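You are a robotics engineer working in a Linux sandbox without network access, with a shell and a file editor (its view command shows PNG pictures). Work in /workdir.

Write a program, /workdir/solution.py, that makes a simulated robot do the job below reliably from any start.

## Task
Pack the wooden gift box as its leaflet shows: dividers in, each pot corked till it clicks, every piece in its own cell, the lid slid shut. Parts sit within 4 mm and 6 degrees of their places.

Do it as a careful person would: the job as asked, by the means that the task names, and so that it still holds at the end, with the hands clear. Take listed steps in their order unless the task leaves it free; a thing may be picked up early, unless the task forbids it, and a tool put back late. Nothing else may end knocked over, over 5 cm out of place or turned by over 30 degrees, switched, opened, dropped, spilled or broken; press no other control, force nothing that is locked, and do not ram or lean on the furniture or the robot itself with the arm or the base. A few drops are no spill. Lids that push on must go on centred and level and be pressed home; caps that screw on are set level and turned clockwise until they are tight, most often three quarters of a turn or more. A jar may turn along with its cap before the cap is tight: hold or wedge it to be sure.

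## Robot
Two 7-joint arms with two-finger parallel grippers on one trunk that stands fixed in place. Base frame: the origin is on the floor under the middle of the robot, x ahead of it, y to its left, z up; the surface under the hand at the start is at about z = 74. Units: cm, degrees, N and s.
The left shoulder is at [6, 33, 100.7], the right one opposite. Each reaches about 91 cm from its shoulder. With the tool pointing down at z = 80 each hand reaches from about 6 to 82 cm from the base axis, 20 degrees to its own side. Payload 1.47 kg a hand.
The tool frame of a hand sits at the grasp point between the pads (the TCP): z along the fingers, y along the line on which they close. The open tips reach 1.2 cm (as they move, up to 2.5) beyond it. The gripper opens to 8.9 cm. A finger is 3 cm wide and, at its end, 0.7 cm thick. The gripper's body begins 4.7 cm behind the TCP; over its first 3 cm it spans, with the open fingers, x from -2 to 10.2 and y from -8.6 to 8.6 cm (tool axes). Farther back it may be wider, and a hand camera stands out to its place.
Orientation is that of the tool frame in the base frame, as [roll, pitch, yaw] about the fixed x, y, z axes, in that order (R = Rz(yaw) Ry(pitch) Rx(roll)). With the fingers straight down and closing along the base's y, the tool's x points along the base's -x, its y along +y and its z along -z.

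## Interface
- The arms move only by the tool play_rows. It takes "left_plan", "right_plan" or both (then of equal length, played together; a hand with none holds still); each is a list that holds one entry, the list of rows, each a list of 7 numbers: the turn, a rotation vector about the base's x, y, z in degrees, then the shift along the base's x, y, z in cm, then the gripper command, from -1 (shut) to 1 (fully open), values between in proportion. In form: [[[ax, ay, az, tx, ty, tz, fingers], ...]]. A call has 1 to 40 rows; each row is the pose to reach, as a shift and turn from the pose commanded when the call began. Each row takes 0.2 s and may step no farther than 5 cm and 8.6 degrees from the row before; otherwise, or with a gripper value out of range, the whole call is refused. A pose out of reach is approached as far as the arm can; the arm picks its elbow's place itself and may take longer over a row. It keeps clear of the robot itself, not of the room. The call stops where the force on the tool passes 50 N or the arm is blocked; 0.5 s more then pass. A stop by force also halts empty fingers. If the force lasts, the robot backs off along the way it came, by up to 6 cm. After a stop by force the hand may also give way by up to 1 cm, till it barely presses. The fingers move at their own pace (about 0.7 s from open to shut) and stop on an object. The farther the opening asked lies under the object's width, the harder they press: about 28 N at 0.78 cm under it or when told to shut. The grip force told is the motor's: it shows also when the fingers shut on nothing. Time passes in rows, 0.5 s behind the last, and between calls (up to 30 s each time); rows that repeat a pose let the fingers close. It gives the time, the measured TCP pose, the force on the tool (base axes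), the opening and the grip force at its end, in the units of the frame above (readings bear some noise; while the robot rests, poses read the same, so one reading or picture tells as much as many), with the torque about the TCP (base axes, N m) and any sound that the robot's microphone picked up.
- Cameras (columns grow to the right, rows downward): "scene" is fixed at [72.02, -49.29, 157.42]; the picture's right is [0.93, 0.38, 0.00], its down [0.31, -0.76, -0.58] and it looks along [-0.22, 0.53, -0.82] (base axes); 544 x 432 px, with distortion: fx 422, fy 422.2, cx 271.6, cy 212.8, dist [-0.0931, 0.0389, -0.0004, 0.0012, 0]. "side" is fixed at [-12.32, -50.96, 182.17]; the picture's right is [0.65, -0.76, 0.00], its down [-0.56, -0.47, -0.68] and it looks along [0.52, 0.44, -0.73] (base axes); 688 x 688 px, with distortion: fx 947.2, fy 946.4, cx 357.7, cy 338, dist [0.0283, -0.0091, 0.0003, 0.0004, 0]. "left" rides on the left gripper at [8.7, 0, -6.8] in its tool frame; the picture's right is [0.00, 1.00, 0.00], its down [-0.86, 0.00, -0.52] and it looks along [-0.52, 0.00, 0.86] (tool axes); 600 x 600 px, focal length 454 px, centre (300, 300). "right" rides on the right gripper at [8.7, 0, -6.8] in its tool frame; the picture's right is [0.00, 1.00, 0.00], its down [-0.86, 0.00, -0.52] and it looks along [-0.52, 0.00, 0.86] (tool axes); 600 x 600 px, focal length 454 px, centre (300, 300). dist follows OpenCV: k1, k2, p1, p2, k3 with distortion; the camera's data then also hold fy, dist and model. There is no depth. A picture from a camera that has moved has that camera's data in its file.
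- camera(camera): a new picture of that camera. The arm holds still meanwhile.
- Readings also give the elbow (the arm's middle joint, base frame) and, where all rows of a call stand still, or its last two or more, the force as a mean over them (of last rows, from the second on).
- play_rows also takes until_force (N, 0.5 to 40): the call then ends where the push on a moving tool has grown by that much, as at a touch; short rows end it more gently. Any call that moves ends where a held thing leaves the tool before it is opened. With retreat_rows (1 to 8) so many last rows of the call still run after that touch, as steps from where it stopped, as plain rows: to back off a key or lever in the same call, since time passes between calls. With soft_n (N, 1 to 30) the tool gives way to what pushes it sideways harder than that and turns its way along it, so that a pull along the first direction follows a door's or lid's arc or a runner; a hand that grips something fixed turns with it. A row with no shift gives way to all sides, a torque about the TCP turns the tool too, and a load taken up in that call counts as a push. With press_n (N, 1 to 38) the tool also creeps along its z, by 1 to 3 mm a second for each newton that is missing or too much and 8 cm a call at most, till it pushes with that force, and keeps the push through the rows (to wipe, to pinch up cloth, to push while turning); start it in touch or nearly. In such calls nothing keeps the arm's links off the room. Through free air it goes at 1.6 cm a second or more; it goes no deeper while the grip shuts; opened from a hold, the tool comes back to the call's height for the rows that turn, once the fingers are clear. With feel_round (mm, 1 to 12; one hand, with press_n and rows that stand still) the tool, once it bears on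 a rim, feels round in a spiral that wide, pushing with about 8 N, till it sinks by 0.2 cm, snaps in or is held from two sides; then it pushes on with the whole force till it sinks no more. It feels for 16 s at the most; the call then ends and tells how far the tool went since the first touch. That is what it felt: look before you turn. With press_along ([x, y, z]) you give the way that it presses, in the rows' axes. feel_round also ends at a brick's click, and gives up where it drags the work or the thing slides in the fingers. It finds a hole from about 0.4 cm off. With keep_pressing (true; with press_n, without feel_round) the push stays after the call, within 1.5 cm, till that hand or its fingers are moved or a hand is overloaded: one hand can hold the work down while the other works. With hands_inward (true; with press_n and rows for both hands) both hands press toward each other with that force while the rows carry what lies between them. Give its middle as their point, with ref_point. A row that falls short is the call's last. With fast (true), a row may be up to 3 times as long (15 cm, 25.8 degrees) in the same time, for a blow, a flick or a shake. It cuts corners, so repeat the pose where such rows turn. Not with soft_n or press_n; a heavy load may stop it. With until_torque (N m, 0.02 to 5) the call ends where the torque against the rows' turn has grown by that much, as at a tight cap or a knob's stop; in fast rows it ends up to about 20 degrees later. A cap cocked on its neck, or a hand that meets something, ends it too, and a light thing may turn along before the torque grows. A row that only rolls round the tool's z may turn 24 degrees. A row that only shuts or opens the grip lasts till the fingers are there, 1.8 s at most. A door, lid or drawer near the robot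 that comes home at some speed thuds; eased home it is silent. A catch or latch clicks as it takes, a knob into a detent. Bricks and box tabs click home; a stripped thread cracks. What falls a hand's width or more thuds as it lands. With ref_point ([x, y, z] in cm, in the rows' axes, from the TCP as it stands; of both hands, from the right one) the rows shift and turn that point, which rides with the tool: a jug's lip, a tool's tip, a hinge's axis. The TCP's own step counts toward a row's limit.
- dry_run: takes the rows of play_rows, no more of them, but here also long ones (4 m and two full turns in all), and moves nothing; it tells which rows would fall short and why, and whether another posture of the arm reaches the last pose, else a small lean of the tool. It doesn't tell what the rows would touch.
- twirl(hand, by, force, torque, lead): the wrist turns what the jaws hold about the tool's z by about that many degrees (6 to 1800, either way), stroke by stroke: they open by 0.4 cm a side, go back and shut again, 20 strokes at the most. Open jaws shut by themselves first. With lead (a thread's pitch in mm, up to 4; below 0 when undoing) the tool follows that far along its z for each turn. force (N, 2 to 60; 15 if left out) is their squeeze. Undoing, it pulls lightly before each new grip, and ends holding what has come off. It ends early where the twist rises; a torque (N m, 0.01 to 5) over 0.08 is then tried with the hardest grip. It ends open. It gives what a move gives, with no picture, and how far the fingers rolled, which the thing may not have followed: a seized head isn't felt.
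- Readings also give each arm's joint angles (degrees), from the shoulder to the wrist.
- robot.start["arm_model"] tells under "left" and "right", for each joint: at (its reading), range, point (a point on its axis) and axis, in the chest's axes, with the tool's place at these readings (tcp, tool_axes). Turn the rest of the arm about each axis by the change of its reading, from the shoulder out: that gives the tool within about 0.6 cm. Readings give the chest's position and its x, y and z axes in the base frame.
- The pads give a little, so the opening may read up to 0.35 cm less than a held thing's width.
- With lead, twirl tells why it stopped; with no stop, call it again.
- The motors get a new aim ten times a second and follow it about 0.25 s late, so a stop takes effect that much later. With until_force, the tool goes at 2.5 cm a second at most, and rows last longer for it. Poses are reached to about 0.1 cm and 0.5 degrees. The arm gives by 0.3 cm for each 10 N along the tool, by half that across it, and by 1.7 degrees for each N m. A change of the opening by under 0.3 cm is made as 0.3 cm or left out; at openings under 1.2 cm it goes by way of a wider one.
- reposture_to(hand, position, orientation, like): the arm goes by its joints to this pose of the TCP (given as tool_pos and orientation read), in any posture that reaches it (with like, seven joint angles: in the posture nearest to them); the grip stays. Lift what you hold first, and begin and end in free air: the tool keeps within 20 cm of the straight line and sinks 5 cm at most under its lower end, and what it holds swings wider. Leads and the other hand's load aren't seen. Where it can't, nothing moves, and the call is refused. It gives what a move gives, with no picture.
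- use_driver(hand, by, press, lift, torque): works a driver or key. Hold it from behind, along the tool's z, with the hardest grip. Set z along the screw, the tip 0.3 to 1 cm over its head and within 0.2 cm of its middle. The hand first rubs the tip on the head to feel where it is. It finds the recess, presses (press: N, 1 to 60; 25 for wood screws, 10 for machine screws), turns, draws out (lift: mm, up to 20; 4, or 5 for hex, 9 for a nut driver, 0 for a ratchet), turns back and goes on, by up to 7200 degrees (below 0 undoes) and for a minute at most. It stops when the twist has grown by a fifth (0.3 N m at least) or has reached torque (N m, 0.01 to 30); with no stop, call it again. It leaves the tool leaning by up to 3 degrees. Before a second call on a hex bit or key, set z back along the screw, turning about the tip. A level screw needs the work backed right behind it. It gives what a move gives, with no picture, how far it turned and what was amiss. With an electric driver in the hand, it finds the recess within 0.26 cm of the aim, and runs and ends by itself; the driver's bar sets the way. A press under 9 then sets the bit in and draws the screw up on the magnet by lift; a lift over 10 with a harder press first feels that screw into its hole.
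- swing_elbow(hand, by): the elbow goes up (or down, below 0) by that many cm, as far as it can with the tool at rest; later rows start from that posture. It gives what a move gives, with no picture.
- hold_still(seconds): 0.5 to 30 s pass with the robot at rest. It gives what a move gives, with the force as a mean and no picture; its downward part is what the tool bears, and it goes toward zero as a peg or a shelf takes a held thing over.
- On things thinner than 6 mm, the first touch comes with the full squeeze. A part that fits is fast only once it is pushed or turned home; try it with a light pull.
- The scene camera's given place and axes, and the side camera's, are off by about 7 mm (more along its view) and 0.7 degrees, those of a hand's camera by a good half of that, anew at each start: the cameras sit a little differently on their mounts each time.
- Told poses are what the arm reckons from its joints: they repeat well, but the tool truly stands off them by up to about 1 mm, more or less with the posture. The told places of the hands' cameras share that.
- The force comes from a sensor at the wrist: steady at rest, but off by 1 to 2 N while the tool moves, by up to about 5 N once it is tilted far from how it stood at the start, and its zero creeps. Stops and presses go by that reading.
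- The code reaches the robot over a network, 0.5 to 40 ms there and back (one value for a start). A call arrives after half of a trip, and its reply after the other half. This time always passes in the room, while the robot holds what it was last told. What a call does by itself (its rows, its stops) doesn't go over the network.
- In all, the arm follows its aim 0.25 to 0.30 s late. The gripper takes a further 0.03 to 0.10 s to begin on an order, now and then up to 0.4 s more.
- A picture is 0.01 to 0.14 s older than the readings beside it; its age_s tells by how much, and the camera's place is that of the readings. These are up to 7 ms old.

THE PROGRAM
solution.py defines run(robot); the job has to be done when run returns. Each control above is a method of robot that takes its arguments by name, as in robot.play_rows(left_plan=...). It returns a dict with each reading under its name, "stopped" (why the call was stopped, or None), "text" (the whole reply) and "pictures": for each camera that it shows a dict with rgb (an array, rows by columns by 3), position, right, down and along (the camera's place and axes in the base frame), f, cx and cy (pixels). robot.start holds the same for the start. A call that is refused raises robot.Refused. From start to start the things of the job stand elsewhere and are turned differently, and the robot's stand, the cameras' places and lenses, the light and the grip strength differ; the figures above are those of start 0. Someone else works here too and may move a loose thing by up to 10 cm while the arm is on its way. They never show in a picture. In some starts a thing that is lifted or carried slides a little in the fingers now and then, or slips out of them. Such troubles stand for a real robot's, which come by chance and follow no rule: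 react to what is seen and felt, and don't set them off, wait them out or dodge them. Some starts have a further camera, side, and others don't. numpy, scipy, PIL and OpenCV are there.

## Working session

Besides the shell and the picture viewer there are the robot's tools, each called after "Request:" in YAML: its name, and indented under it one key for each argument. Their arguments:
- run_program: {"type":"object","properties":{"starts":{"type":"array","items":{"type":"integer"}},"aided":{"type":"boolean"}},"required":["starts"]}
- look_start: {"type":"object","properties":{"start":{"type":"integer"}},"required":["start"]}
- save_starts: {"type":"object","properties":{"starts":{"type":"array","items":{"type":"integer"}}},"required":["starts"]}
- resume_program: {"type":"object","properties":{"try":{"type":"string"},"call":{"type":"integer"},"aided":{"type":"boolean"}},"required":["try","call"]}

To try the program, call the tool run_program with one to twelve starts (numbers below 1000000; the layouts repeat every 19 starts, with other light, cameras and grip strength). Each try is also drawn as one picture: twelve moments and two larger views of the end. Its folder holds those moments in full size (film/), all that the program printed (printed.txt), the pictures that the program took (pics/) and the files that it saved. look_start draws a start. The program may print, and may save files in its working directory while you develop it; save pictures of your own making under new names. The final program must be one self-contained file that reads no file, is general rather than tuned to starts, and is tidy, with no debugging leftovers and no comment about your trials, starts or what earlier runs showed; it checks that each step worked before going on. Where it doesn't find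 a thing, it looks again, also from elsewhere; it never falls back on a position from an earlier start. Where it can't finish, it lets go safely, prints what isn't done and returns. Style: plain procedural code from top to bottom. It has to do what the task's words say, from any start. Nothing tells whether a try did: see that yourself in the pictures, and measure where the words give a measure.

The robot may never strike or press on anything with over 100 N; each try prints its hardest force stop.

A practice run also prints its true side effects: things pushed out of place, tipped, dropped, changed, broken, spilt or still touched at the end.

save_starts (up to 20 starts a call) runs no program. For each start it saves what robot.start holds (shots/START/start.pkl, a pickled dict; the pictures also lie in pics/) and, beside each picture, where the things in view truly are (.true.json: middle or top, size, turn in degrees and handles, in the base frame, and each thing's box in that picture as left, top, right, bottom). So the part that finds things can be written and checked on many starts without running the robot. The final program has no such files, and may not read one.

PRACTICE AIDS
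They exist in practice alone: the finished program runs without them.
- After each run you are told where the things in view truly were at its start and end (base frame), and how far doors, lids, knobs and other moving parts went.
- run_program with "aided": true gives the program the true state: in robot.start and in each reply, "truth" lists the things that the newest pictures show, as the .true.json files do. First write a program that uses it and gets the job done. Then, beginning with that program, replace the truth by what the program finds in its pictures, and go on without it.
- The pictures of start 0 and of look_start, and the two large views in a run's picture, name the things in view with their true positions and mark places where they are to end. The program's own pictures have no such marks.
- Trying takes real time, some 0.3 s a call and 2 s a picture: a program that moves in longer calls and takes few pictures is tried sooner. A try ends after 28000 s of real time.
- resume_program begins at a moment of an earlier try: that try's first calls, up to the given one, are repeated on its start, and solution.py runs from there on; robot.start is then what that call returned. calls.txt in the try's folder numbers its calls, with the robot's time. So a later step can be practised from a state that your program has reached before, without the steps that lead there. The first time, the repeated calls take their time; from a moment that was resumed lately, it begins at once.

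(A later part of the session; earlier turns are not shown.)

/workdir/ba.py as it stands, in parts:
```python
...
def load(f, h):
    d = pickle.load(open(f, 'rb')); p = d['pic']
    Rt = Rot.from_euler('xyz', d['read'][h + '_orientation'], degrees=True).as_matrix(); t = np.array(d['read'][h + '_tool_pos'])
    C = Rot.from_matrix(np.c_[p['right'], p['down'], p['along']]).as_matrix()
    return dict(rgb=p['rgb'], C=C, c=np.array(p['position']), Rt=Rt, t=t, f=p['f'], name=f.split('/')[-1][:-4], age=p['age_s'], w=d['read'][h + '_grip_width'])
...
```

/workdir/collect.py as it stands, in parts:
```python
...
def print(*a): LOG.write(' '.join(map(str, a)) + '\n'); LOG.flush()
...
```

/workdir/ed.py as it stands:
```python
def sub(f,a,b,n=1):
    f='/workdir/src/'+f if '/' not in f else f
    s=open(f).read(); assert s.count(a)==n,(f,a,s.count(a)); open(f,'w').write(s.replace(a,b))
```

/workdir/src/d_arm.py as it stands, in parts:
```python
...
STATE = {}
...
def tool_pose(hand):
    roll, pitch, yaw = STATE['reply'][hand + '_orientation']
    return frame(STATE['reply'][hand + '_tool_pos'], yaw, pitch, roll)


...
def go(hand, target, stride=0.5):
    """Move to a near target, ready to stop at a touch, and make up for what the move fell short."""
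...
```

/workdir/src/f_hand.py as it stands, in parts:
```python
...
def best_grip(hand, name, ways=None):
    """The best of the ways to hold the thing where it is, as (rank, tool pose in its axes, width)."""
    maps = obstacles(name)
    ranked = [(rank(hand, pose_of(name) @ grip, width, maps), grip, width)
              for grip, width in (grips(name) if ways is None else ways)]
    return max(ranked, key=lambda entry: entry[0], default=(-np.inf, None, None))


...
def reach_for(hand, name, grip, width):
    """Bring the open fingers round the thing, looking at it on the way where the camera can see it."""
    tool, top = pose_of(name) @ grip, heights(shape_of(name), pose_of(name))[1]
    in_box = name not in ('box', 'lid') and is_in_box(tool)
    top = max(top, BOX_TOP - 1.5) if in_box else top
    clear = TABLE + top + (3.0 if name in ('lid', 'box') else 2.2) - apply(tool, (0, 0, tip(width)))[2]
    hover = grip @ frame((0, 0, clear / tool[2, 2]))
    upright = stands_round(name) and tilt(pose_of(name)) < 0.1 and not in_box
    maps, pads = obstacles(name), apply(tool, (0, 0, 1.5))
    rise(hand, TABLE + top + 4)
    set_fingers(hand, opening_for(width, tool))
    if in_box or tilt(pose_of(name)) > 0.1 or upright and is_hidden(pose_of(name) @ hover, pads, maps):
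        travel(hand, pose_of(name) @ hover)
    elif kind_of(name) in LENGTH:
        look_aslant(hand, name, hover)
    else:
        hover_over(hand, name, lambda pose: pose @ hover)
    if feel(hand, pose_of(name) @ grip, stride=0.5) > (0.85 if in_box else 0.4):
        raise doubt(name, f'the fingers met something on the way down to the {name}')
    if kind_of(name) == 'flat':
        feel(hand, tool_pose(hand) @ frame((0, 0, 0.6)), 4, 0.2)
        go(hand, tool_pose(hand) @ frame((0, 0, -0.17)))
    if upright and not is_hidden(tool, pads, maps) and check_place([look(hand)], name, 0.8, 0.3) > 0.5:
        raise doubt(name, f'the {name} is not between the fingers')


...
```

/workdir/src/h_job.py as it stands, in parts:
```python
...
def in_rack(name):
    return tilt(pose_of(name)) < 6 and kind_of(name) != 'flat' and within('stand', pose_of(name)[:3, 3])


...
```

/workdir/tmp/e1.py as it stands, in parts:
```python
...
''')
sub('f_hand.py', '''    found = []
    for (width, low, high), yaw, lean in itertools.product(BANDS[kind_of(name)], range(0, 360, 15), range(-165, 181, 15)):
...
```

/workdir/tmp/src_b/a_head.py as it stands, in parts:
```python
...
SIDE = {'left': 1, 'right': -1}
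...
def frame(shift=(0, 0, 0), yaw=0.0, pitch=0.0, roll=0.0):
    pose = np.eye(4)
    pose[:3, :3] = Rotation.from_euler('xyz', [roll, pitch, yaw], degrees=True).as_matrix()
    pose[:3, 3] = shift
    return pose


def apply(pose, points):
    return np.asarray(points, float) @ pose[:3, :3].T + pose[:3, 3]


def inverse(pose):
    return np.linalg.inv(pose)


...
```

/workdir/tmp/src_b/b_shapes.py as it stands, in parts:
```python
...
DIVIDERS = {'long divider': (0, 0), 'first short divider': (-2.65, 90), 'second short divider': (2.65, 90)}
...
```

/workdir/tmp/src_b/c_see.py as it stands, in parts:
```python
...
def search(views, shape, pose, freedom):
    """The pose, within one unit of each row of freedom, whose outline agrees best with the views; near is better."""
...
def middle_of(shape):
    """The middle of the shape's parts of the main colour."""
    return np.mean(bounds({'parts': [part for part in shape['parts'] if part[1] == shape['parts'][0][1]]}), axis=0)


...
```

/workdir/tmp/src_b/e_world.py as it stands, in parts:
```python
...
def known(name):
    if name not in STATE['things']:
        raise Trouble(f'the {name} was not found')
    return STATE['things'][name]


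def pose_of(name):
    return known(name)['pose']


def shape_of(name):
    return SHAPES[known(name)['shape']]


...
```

```bash
cd /workdir; grep -h -B8 "TROUBLE the fingers did not close" runs/030_start349/log.txt runs/030_start345/log.txt | sed -e 's/  */ /g' -e 's/ j \[[^]]*\]//' -e "s/{'until_force': \([0-9.]*\)}/uf\1/" -e 's/, / /g' | cut -c1-130 | sed -n '1,20p;50,70p'; grep -h -e "note_divider" -e TUMBLED runs/030_start349/log.txt | grep -B3 note_divider | sed -e 's/  */ /g' | cut -c1-150 | tail -12
```

```text
 447.2 fit ['short flat'] ([65.09 6.97 74.00 y-189.4 t0.0] 0.74) moved [ 0.01 -0.05 -0.02 0. ] err [-0.11 -0.03 0.05] 179.6
 447.2 check_place . first short divider -> 0.05
 448.9 . 224 play l 5 uf6.0 [67.72 6.52 76.37 y-189.4 t0.2] w 4.44 F [-0.3 0.0 -0.1] M [-0.01 -0.04 0.01] 
 448.9 feel left [67.75 6.53 76.41 y-189.4 t0.0] -> -0.04
 450.2 . 225 play l 3 uf4 [67.72 6.51 76.34 y-189.4 t0.2] w 4.44 F [-0.7 0.1 0.1] M [0.04 -0.04 0.01] stopped in row 3 (left hand)
 450.2 feel left [67.72 6.52 75.77 y-189.4 t0.2] 4 0.20 -> 0.57
 451.2 . 226 play l 2 uf12 [67.72 6.49 76.56 y-189.4 t0.3] w 4.44 F [-0.3 -0.2 -0.5] M [0.03 -0.06 0.01] 
 452.3 . 227 play l 1 [67.75 6.50 76.70 y-189.4 t0.3] w 0.0 F [-0.2 0.2 2.5] M [0.03 0.0 0.0] 
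 452.3 TROUBLE the fingers did not close on the first short divider
--
 548.3 check_place . first short divider -> 0.05
 549.4 . 274 play l 2 uf12 [67.74 5.86 78.91 y-191.5 t0.2] w 4.44 F [-0.3 0.0 -0.3] M [-0.01 -0.05 0.01] 
 551.3 . 275 play l 6 uf6.0 [67.73 5.78 76.47 y-192.0 t0.5] w 4.44 F [-0.1 0.0 -0.3] M [0.0 -0.01 0.01] 
 551.3 feel left [67.72 5.83 76.41 y-191.9 t0.0] -> 0.06
 552.7 . 276 play l 4 uf4 [67.73 5.76 76.36 y-192.0 t0.5] w 4.44 F [-0.4 0.2 0.2] M [0.01 -0.05 0.0] stopped in row 4 (left hand):
 552.7 feel left [67.73 5.79 75.87 y-192.0 t0.5] 4 0.20 -> 0.49
 553.6 . 277 play l 2 uf12 [67.71 5.71 76.57 y-192.1 t0.5] w 4.44 F [-0.2 0.0 -0.8] M [-0.02 -0.04 -0.01] 
 554.8 . 278 play l 1 [67.74 5.71 76.70 y-192.1 t0.5] w 0.0 F [-1.2 0.4 2.8] M [0.0 -0.03 0.0] 
 554.8 TROUBLE the fingers did not close on the first short divider
--
--
1600.7 fit ['short flat'] ([57.37 14.62 74.00 y-186.3 t0.0] 0.85) moved [ 0.15 0.03 -0.05 0. ] err [0.07 0.02 0.05] 179.7
1600.7 check_place . second short divider -> 0.08
1602.5 . 832 play r 6 uf6.0 [53.09 15.09 76.39 y-6.2 t0.0] w 4.48 F [-0.2 0.1 0.4] M [-0.03 0.0 -0.01] 
1602.5 feel right [53.09 15.09 76.41 y-6.3 t0.0] -> -0.02
1603.7 . 833 play r 3 uf4 [53.10 15.11 76.35 y-6.2 t0.0] w 4.48 F [-0.3 -0.1 0.9] M [-0.03 0.0 0.0] stopped in row 3 (right hand):
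1603.7 feel right [53.09 15.09 75.79 y-6.2 t0.0] 4 0.20 -> 0.56
1604.6 . 834 play r 2 uf12 [53.07 15.11 76.57 y-6.2 t0.1] w 4.48 F [0.0 0.0 0.0] M [-0.01 0.03 -0.01] 
1606.0 . 835 play r 1 [53.15 15.14 76.73 y-6.7 t0.0] w 0.0 F [0.5 -0.1 3.5] M [-0.03 0.0 -0.01] 
1606.0 TROUBLE the fingers did not close on the second short divider
--
1698.1 fit ['short flat'] ([57.34 14.64 74.00 y-186.5 t0.0] 0.78) moved [ 0.15 -0.02 -0.06 0. ] err [-0.06 0.04 0.05] -179.5
1698.1 check_place . second short divider -> 0.08
1700.0 . 885 play r 6 uf6.0 [53.07 15.09 76.38 y-6.5 t0.3] w 4.51 F [0.3 0.2 0.3] M [-0.04 0.07 -0.01] 
1700.0 feel right [53.06 15.13 76.41 y-6.5 t0.0] -> -0.03
1701.2 . 886 play r 3 uf4 [53.07 15.09 76.37 y-6.5 t0.1] w 4.51 F [0.2 -0.1 1.1] M [-0.07 0.08 -0.01] stopped in row 3 (right hand
1701.2 feel right [53.07 15.09 75.78 y-6.5 t0.3] 4 0.20 -> 0.59
1702.1 . 887 play r 2 uf12 [53.05 15.11 76.57 y-6.5 t0.3] w 4.51 F [0.2 0.2 0.1] M [-0.04 0.05 -0.02] 
1703.5 . 888 play r 1 [53.09 15.13 76.73 y-6.5 t0.3] w 0.0 F [-0.5 -0.9 4.4] M [-0.08 0.1 -0.03] 
1703.5 TROUBLE the fingers did not close on the second short divider
 410.6 note_divider . first short divider [65.13 6.98 74.33 y-9.4 t1.4]
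 511.3 TUMBLED at [65.2 6.4 74.15] score 0.77 tilt 179 c [65.1 6.44 74.18] true short divider 90 err [-0.1 -0.06 0.08]
 511.3 TUMBLED at [65.2 7.6 74.15] score 0.77 tilt 1 c [65.1 6.44 74.18] true short divider 90 err [-0.1 -0.06 0.08]
 511.3 note_divider . first short divider [65.10 6.44 74.33 y-12.0 t0.9]
 614.8 TUMBLED at [64.8 6. 74.15] score 0.79 tilt 176 c [65.05 5.89 74.18] true short divider 90 err [-0.05 -0.01 0.08]
 614.8 TUMBLED at [65.6 6.8 74.15] score 0.77 tilt 1 c [65.05 5.9 74.13] true short divider 90 err [-0.05 -0. 0.03]
 614.8 note_divider . first short divider [65.05 5.88 74.33 y-13.6 t4.2]
 722.4 TUMBLED at [72.4 6. 74.15] score 0.76 tilt 176 c [72.62 5.83 74.17] true short divider 90 err [ 0.02 -0.07 0.07]
 722.4 TUMBLED at [72.8 6.8 74.15] score 0.76 tilt 4 c [72.62 5.83 74.17] true short divider 90 err [ 0.02 -0.07 0.07]
 722.4 note_divider . first short divider [72.62 5.84 74.32 y-14.6 t3.7]
 824.4 TUMBLED at [72.8 6. 74.15] score 0.76 tilt 2 c [72.72 5.94 74.2 ] true short divider 90 err [-0.08 -0.06 0.1 ]
 824.4 note_divider . first short divider [72.72 5.94 74.05 y-195.1 t1.8]
```

```bash
cd /workdir && cat > /tmp/a.py <<'E'
import re, glob
for f in sorted(glob.glob('/workdir/runs/0[1-9]*/log.txt')):
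    L = open(f).read().splitlines()
    for i, l in enumerate(L):
        if re.search(r'feel .* 4 0.20 ->', l):
            c = [x for x in L[i-1:i+6] if re.search(r' \. \d+ play', x)]
            zs = [(re.search(r'\[\S+ \S+ (\S+) y\S+ t(\S+)\] w (\S+) F \[.*?, .*?, (.*?)\]', x).groups()) for x in c]
            k = next((j for j, z in enumerate(zs) if float(z[2]) < 4), None)
            if k: print(f[14:26], 'touch', zs[0][0], 'F', zs[0][3], 'lift %.2f' % (float(zs[k-1][0]) - float(zs[0][0])), 'after %.2f' % (float(zs[k][0]) - float(zs[0][0])), 'w', zs[0][2], zs[k][2], 'F', zs[k][3])
E
python3 /tmp/a.py
```

```text
015_start11/ touch 76.21 F 0.5 lift 0.26 after 0.28 w 5.38 3.39 F 0.4
015_start11/ touch 76.26 F 0.3 lift 0.21 after 0.23 w 5.41 3.39 F -0.1
015_start7/l touch 76.98 F -0.1 lift 0.34 after 0.35 w 5.39 3.39 F 1.6
015_start7/l touch 76.20 F 0.6 lift 0.22 after 0.30 w 5.35 3.39 F -0.2
015_start8/l touch 76.25 F 0.4 lift 0.26 after 0.27 w 5.4 3.4 F 0.0
015_start8/l touch 76.98 F -0.4 lift 0.34 after 0.34 w 5.36 3.4 F -0.2
015_start8/l touch 76.27 F 1.0 lift 0.21 after 0.27 w 5.4 3.4 F 0.7
016_start17/ touch 81.50 F -0.5 lift 0.14 after 0.14 w 4.33 3.4 F -0.6
016_start17/ touch 76.35 F 0.3 lift 0.15 after 0.15 w 4.53 3.4 F 0.1
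016_start17/ touch 76.36 F 0.6 lift 0.12 after 0.12 w 4.47 3.4 F 0.0
023_start313 touch 77.16 F 0.3 lift 0.22 after 0.22 w 4.52 3.41 F 0.5
030_start345 touch 76.40 F 0.8 lift 0.07 after 0.33 w 4.48 0.0 F 3.9
030_start345 touch 76.38 F 0.8 lift 0.20 after 0.20 w 4.48 3.4 F 0.1
030_start345 touch 76.35 F 0.9 lift 0.22 after 0.38 w 4.48 0.0 F 3.5
030_start345 touch 76.37 F 1.1 lift 0.20 after 0.36 w 4.51 0.0 F 4.4
030_start347 touch 83.80 F 1.0 lift 0.08 after 0.12 w 4.44 0.0 F -1.4
030_start349 touch 76.34 F 0.1 lift 0.22 after 0.36 w 4.44 0.0 F 2.5
030_start349 touch 76.36 F 0.2 lift 0.21 after 0.34 w 4.44 0.0 F 2.8
030_start349 touch 76.34 F 0.1 lift 0.19 after 0.36 w 4.52 0.0 F 3.1
030_start349 touch 76.33 F -0.2 lift 0.18 after 0.37 w 4.48 0.0 F 1.3
```

```bash
cd /workdir && cat > /tmp/e.py <<'E'
exec(open('/workdir/ed.py').read())
sub('f_hand.py', "        go(hand, tool_pose(hand) @ frame((0, 0, -0.17)))\n", "")
E
python3 /tmp/e.py; cat > tmp/divs.py <<'E'
exec(open('/workdir/dev.py').read())
for run in sys.argv[1:]:
    print(run)
    for f in sorted(glob.glob(f'/workdir/runs/{run}/s*.pkl'))[1:7]:
        STATE.update(pickle.load(open(f, 'rb')))
        for n in DIVIDERS:
            if n in STATE['things'] and not in_rack(n):
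                p = inverse(pose_of('box')) @ pose_of(n)
                print(' ', f[-8:], known(n)['shape'], 'mid', apply(p, middle_of(shape_of(n))), 'x', p[:3, 0], 'z', p[:3, 2], 'ranks', [round(float(best_grip(h, n)[0]), 2) for h in SIDE])
E
python3 tmp/divs.py 030_start344 030_start347 030_start345 030_start349 023_start313; grep -h INJECT runs/030_start34[4579]/log.txt | sed -e 's/  */ /g'; grep -h -B1 "passed 50\|over 50\| 50 N" runs/030_start34[59]/log.txt | cut -c1-220 | head
```

```text
030_start344
  s041.pkl short flat mid [ 4.58 -0.58  4.09] x [0.11 0.96 0.26] z [ 0.05 -0.27  0.96] ranks [-0.05, -inf]
  s069.pkl short flat mid [-19.72 -15.8    1.88] x [-0.94  0.34  0.07] z [-0.2  -0.68  0.71] ranks [-inf, -inf]
  s093.pkl short flat mid [-19.35 -15.4    2.34] x [-0.95  0.32  0.03] z [-0.21 -0.7   0.68] ranks [-inf, -inf]
  s117.pkl short flat mid [-18.91 -16.15   1.73] x [-0.96  0.28 -0.  ] z [-0.2  -0.68  0.71] ranks [-inf, -inf]
  s141.pkl short flat mid [-19.37 -15.71   2.11] x [-0.91  0.4   0.13] z [-0.2  -0.68  0.7 ] ranks [-inf, -inf]
030_start347
  s037.pkl long flat mid [-2.93  1.81  7.66] x [-0.96 -0.27  0.  ] z [-0.    0.01  1.  ] ranks [-0.03, -0.03]
  s049.pkl long flat mid [-2.05  2.75  7.63] x [-0.96 -0.27  0.  ] z [-0.    0.01  1.  ] ranks [-0.03, -0.02]
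  s061.pkl long flat mid [-2.11  1.18  4.44] x [-0.84 -0.26  0.47] z [0.46 0.12 0.88] ranks [-inf, 0.51]
  s073.pkl long flat mid [-1.64  0.27  4.29] x [-0.83 -0.36  0.43] z [ 0.46 -0.01  0.89] ranks [-inf, -0.05]
  s085.pkl long flat mid [-1.59  0.23  4.29] x [-0.83 -0.36  0.43] z [ 0.47 -0.01  0.88] ranks [-inf, -0.04]
  s097.pkl long flat mid [-1.59  0.25  4.31] x [-0.83 -0.36  0.44] z [0.45 0.05 0.89] ranks [-inf, -0.05]
030_start345
  s041.pkl long flat mid [-12.03  -2.99   0.15] x [-0.2  -0.98  0.  ] z [0. 0. 1.] ranks [-0.1, -inf]
  s057.pkl long flat mid [-12.02  -2.99   0.15] x [-0.2  -0.98  0.  ] z [0. 0. 1.] ranks [-0.05, -inf]
  s069.pkl long flat mid [-12.87 -17.42   0.15] x [-0.16 -0.99  0.  ] z [0. 0. 1.] ranks [1.05, 4.03]
  s082.pkl long flat mid [-12.67 -17.48   0.15] x [-0.17 -0.98  0.  ] z [0. 0. 1.] ranks [1.04, 4.03]
030_start349
  s037.pkl short flat mid [-14.32   2.95   0.15] x [-0.17 -0.98  0.  ] z [0. 0. 1.] ranks [-0.07, -0.09]
  s051.pkl short flat mid [-12.94   7.43   0.15] x [-0.18 -0.98  0.  ] z [0. 0. 1.] ranks [2.03, -0.11]
  s064.pkl short flat mid [-12.38   7.39   0.15] x [-0.23 -0.97  0.  ] z [0. 0. 1.] ranks [2.03, -0.11]
  s077.pkl short flat mid [-11.84   7.34   0.15] x [-0.25 -0.97  0.  ] z [0. 0. 1.] ranks [1.02, -0.12]
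  s089.pkl short flat mid [-11.61  14.87   0.15] x [-0.27 -0.96  0.  ] z [0. 0. 1.] ranks [3.04, -inf]
  s102.pkl short flat mid [-11.73  14.99   0.15] x [-0.28 -0.96  0.  ] z [0. 0. 1.] ranks [3.04, -inf]
023_start313
  s038.pkl short flat mid [16.67 -1.54  1.57] x [-0.08  1.    0.  ] z [-0.01 -0.    1.  ] ranks [-0.04, -0.05]
  s054.pkl short flat mid [18.13 -3.11  1.59] x [-0.14  0.99 -0.  ] z [0.02 0.   1.  ] ranks [-0.02, -0.06]
  s070.pkl short flat mid [21.41 -2.57  1.57] x [-0.08  1.   -0.  ] z [-0.02 -0.    1.  ] ranks [2.94, 0.97]
 251.3 INJECT second short divider row 11 [58.77 20.16 83.68 y-53.7 t0.2]
 199.1 INJECT long divider row 12 [60.60 11.87 83.68 y-61.2 t0.2]
1325.6 INJECT second short divider row 5 [65.21 13.60 83.68 y-5.9 t0.0]
 199.7 INJECT long divider row 12 [57.47 -0.68 83.68 y-33.8 t0.0]
 206.1 INJECT first short divider row 6 [59.82 9.86 83.68 y0.4 t0.2]
```

```bash
cd /workdir && for r in 345 349; do grep -n "stopped" runs/030_start$r/log.txt | grep -v until_force | cut -d: -f1 | while read n; do sed -n "$((n-4)),$((n+1))p" runs/030_start$r/log.txt; echo; done; done | sed -e 's/  */ /g' -e 's/ M \[[^]]*\] j \[[^]]*\]//' -e "s/{'until_force': \([0-9.]*\)}/uf\1/" -e 's/, / /g' | cut -c1-170 | grep -B4 -A1 -i "force" | head -30;  grep -n "^def fit_tumbled" -A24 src/c_see.py;  grep -n "^def levelled" -A12 src/c_see.py
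```

```text
 557.1 . 288 play r 8 [52.67 16.22 91.01 y-20.7 t0.2] w 0.41 F [-0.4 0.3 0.0] 

1060.9 . 551 play l 18 uf12 [51.30 5.99 82.53 y-0.0 t0.2] w 0.0 F [-0.1 -0.8 -0.3] 
1061.9 . 552 play l 2 uf12 [51.44 6.19 82.65 y-0.0 t0.2] w 0.0 F [0.0 -1.0 0.0] 
1064.3 . 553 play l 16 uf4 [51.42 6.08 80.74 y-0.0 t0.2] w 0.0 F [0.0 -0.7 0.4] stopped in row 9 (left hand): the force on the tool changed 
1064.3 feel left [51.38 6.13 78.12 y0.0 t0.0] 4 0.30 -> 2.62
1066.1 . 554 play l 12 {'press_n': 7} [50.94 5.60 80.72 y-0.0 t0.2] w 0.0 F [0.1 -1.0 0.1] stopped in row 7 (left hand): the force on the tool passed i 
1066.1 TROUBLE the purple pot had to be drawn clear
--
 766.1 . 375 play l 1 [68.45 6.96 76.74 y-195.1 t0.4] w 0.4 F [-0.4 0.3 0.6] stopped in row 1 (left hand): the held thing left the tool; 
 768.7 . 376 play l 10 [68.45 6.99 90.92 y-195.1 t0.4] w 0.4 F [-0.1 -0.2 -1.2] 

 850.0 feel left [68.56 7.07 76.41 y-195.3 t0.0] -> 0.04
 851.4 . 421 play l 4 uf4 [68.60 7.06 76.33 y-195.3 t0.0] w 4.48 F [-0.3 -0.3 -0.2] stopped in row 4 (left hand): the force on the tool changed 
 851.4 feel left [68.58 7.08 75.85 y-195.3 t0.1] 4 0.20 -> 0.48
 852.3 . 422 play l 2 uf12 [68.59 7.05 76.51 y-195.3 t0.1] w 4.48 F [-0.4 0.0 -0.8] 
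 853.2 . 423 play l 1 [68.62 7.07 76.70 y-195.3 t0.1] w 0.0 F [-0.3 -0.2 1.3] stopped in row 1 (left hand): the force on the tool passed i 
 853.2 TROUBLE the fingers did not close on the first short divider

 852.3 . 422 play l 2 uf12 [68.59 7.05 76.51 y-195.3 t0.1] w 4.48 F [-0.4 0.0 -0.8] 
 853.2 . 423 play l 1 [68.62 7.07 76.70 y-195.3 t0.1] w 0.0 F [-0.3 -0.2 1.3] stopped in row 1 (left hand): the force on the tool passed i 
 853.2 TROUBLE the fingers did not close on the first short divider
343:def fit_tumbled(views, shape, point, turns):
344-    """The best pose of a shape that lies near the point, turned about like one of the turns, and its score."""
345-    middle = middle_of(shape)
346-    shape = {'parts': [(points - middle, colour) for points, colour in shape['parts']],
347-             'edges': [(start - middle, end - middle, open_side) for start, end, open_side in shape['edges']]}
348-    across, found = np.linspace(-1.6, 1.6, 7), []
349-
350-    def polished(pose):
351-        pose, met = refine(views, shape, pose, np.diag([5, 5, 5, 0.5, 0.5, 0.5]))
352-        score = (agreement(views, shape, pose, np.zeros((1, 6)), 0.15)[0] + met) / 2
353-        return pose, score + min(0, heights(shape, pose)[0] + 0.2) / 2
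354-    for pose in (shifted(turn, point) for turn in turns):
355-        steps = lattice([0], [0], [0], across, across, [-heights(shape, pose)[0], -1, 0, 1, 2])
356-        steps = steps[steps[:, 5] >= steps[0, 5]]
357-        pose = nudged(pose, steps[agreement(views, shape, pose, steps, 0.4).argmax()])
358-        found.append(polished(search(views, shape, pose, np.eye(6)[3:] * 0.5)))
359-    for pose, _ in sorted(found, key=lambda entry: -entry[1])[:6]:
360-        turned_anew = search(views, shape, pose, np.c_[pose[:3, :3].T, np.zeros((3, 3))] * 10)
361-        found += [polished(pose), polished(search(views, shape, turned_anew, np.eye(6)[3:] * 0.5))]
362-    pose, score = max(found, key=lambda entry: entry[1])
363-    return pose @ frame(-middle), score
364-
365-
366-def settled(shape, pose):
367-    """The measured pose of a round thing, on the table and on one of its ends if it nearly is."""
383:def levelled(shape, pose):
384-    """The measured pose of a flat thing, level on the table if it nearly is."""
385-    level, corners = frame((*pose[:2, 3], TABLE), heading(pose[:3, 0])), SHAPES[shape]['parts'][0][0]
386-    return level if np.linalg.norm(apply(pose, corners) - apply(level, corners), axis=1).max() < 0.38 else pose
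387-
388-
389-def notch_contrast(views, kind, upright):
390-    """How much the places of the notches differ from the wood beside them, if the divider has this upright pose."""
391-    def contrast(view, along):
392-        spots = [project(view, apply(upright, NOTCHES[kind] + (along + aside, 0, 0))) for aside in (0, -0.6, 0.6)]
393-        (notch, before, after), shown = tint_at(view, np.array(spots)), is_shown(view, np.array(spots)).all(axis=0)
394-        return (shown * np.linalg.norm(notch - (before + after) / 2, axis=1)).mean()
395-    return sum(max(contrast(view, along) for along in np.linspace(-0.3, 0.3, 7)) for view in views)
```

```bash
cd /workdir && ls src runs | tail -60 && wc -l src/*.py && df -h . | tail -1
```

```text
022_start303
022_start304
022_start305
022_start306
022_start307
022_start308
022_start309
022_start310
022_start311
023_start300
023_start312
023_start313
023_start314
023_start315
023_start316
023_start317
023_start318
023_start319
023_start320
023_start321
023_start322
024_start320
025_start321
026_start317
027_start330
027_start331
027_start332
027_start333
027_start334
027_start335
027_start336
027_start337
028_start335
029_start331
029_start335
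029_start338
029_start339
029_start340
029_start341
029_start342
029_start343
030_start344
030_start345
030_start346
030_start347
030_start348
030_start349
030_start350
030_start351

src:
a_head.py
b_shapes.py
c_see.py
d_arm.py
e_world.py
f_hand.py
g_box.py
h_job.py
x_dev.py
    75 src/a_head.py
   104 src/b_shapes.py
   395 src/c_see.py
   183 src/d_arm.py
   427 src/e_world.py
   426 src/f_hand.py
   129 src/g_box.py
   286 src/h_job.py
   101 src/x_dev.py
  2126 total
/dev/vda        252G   11G   72G  13% /
```

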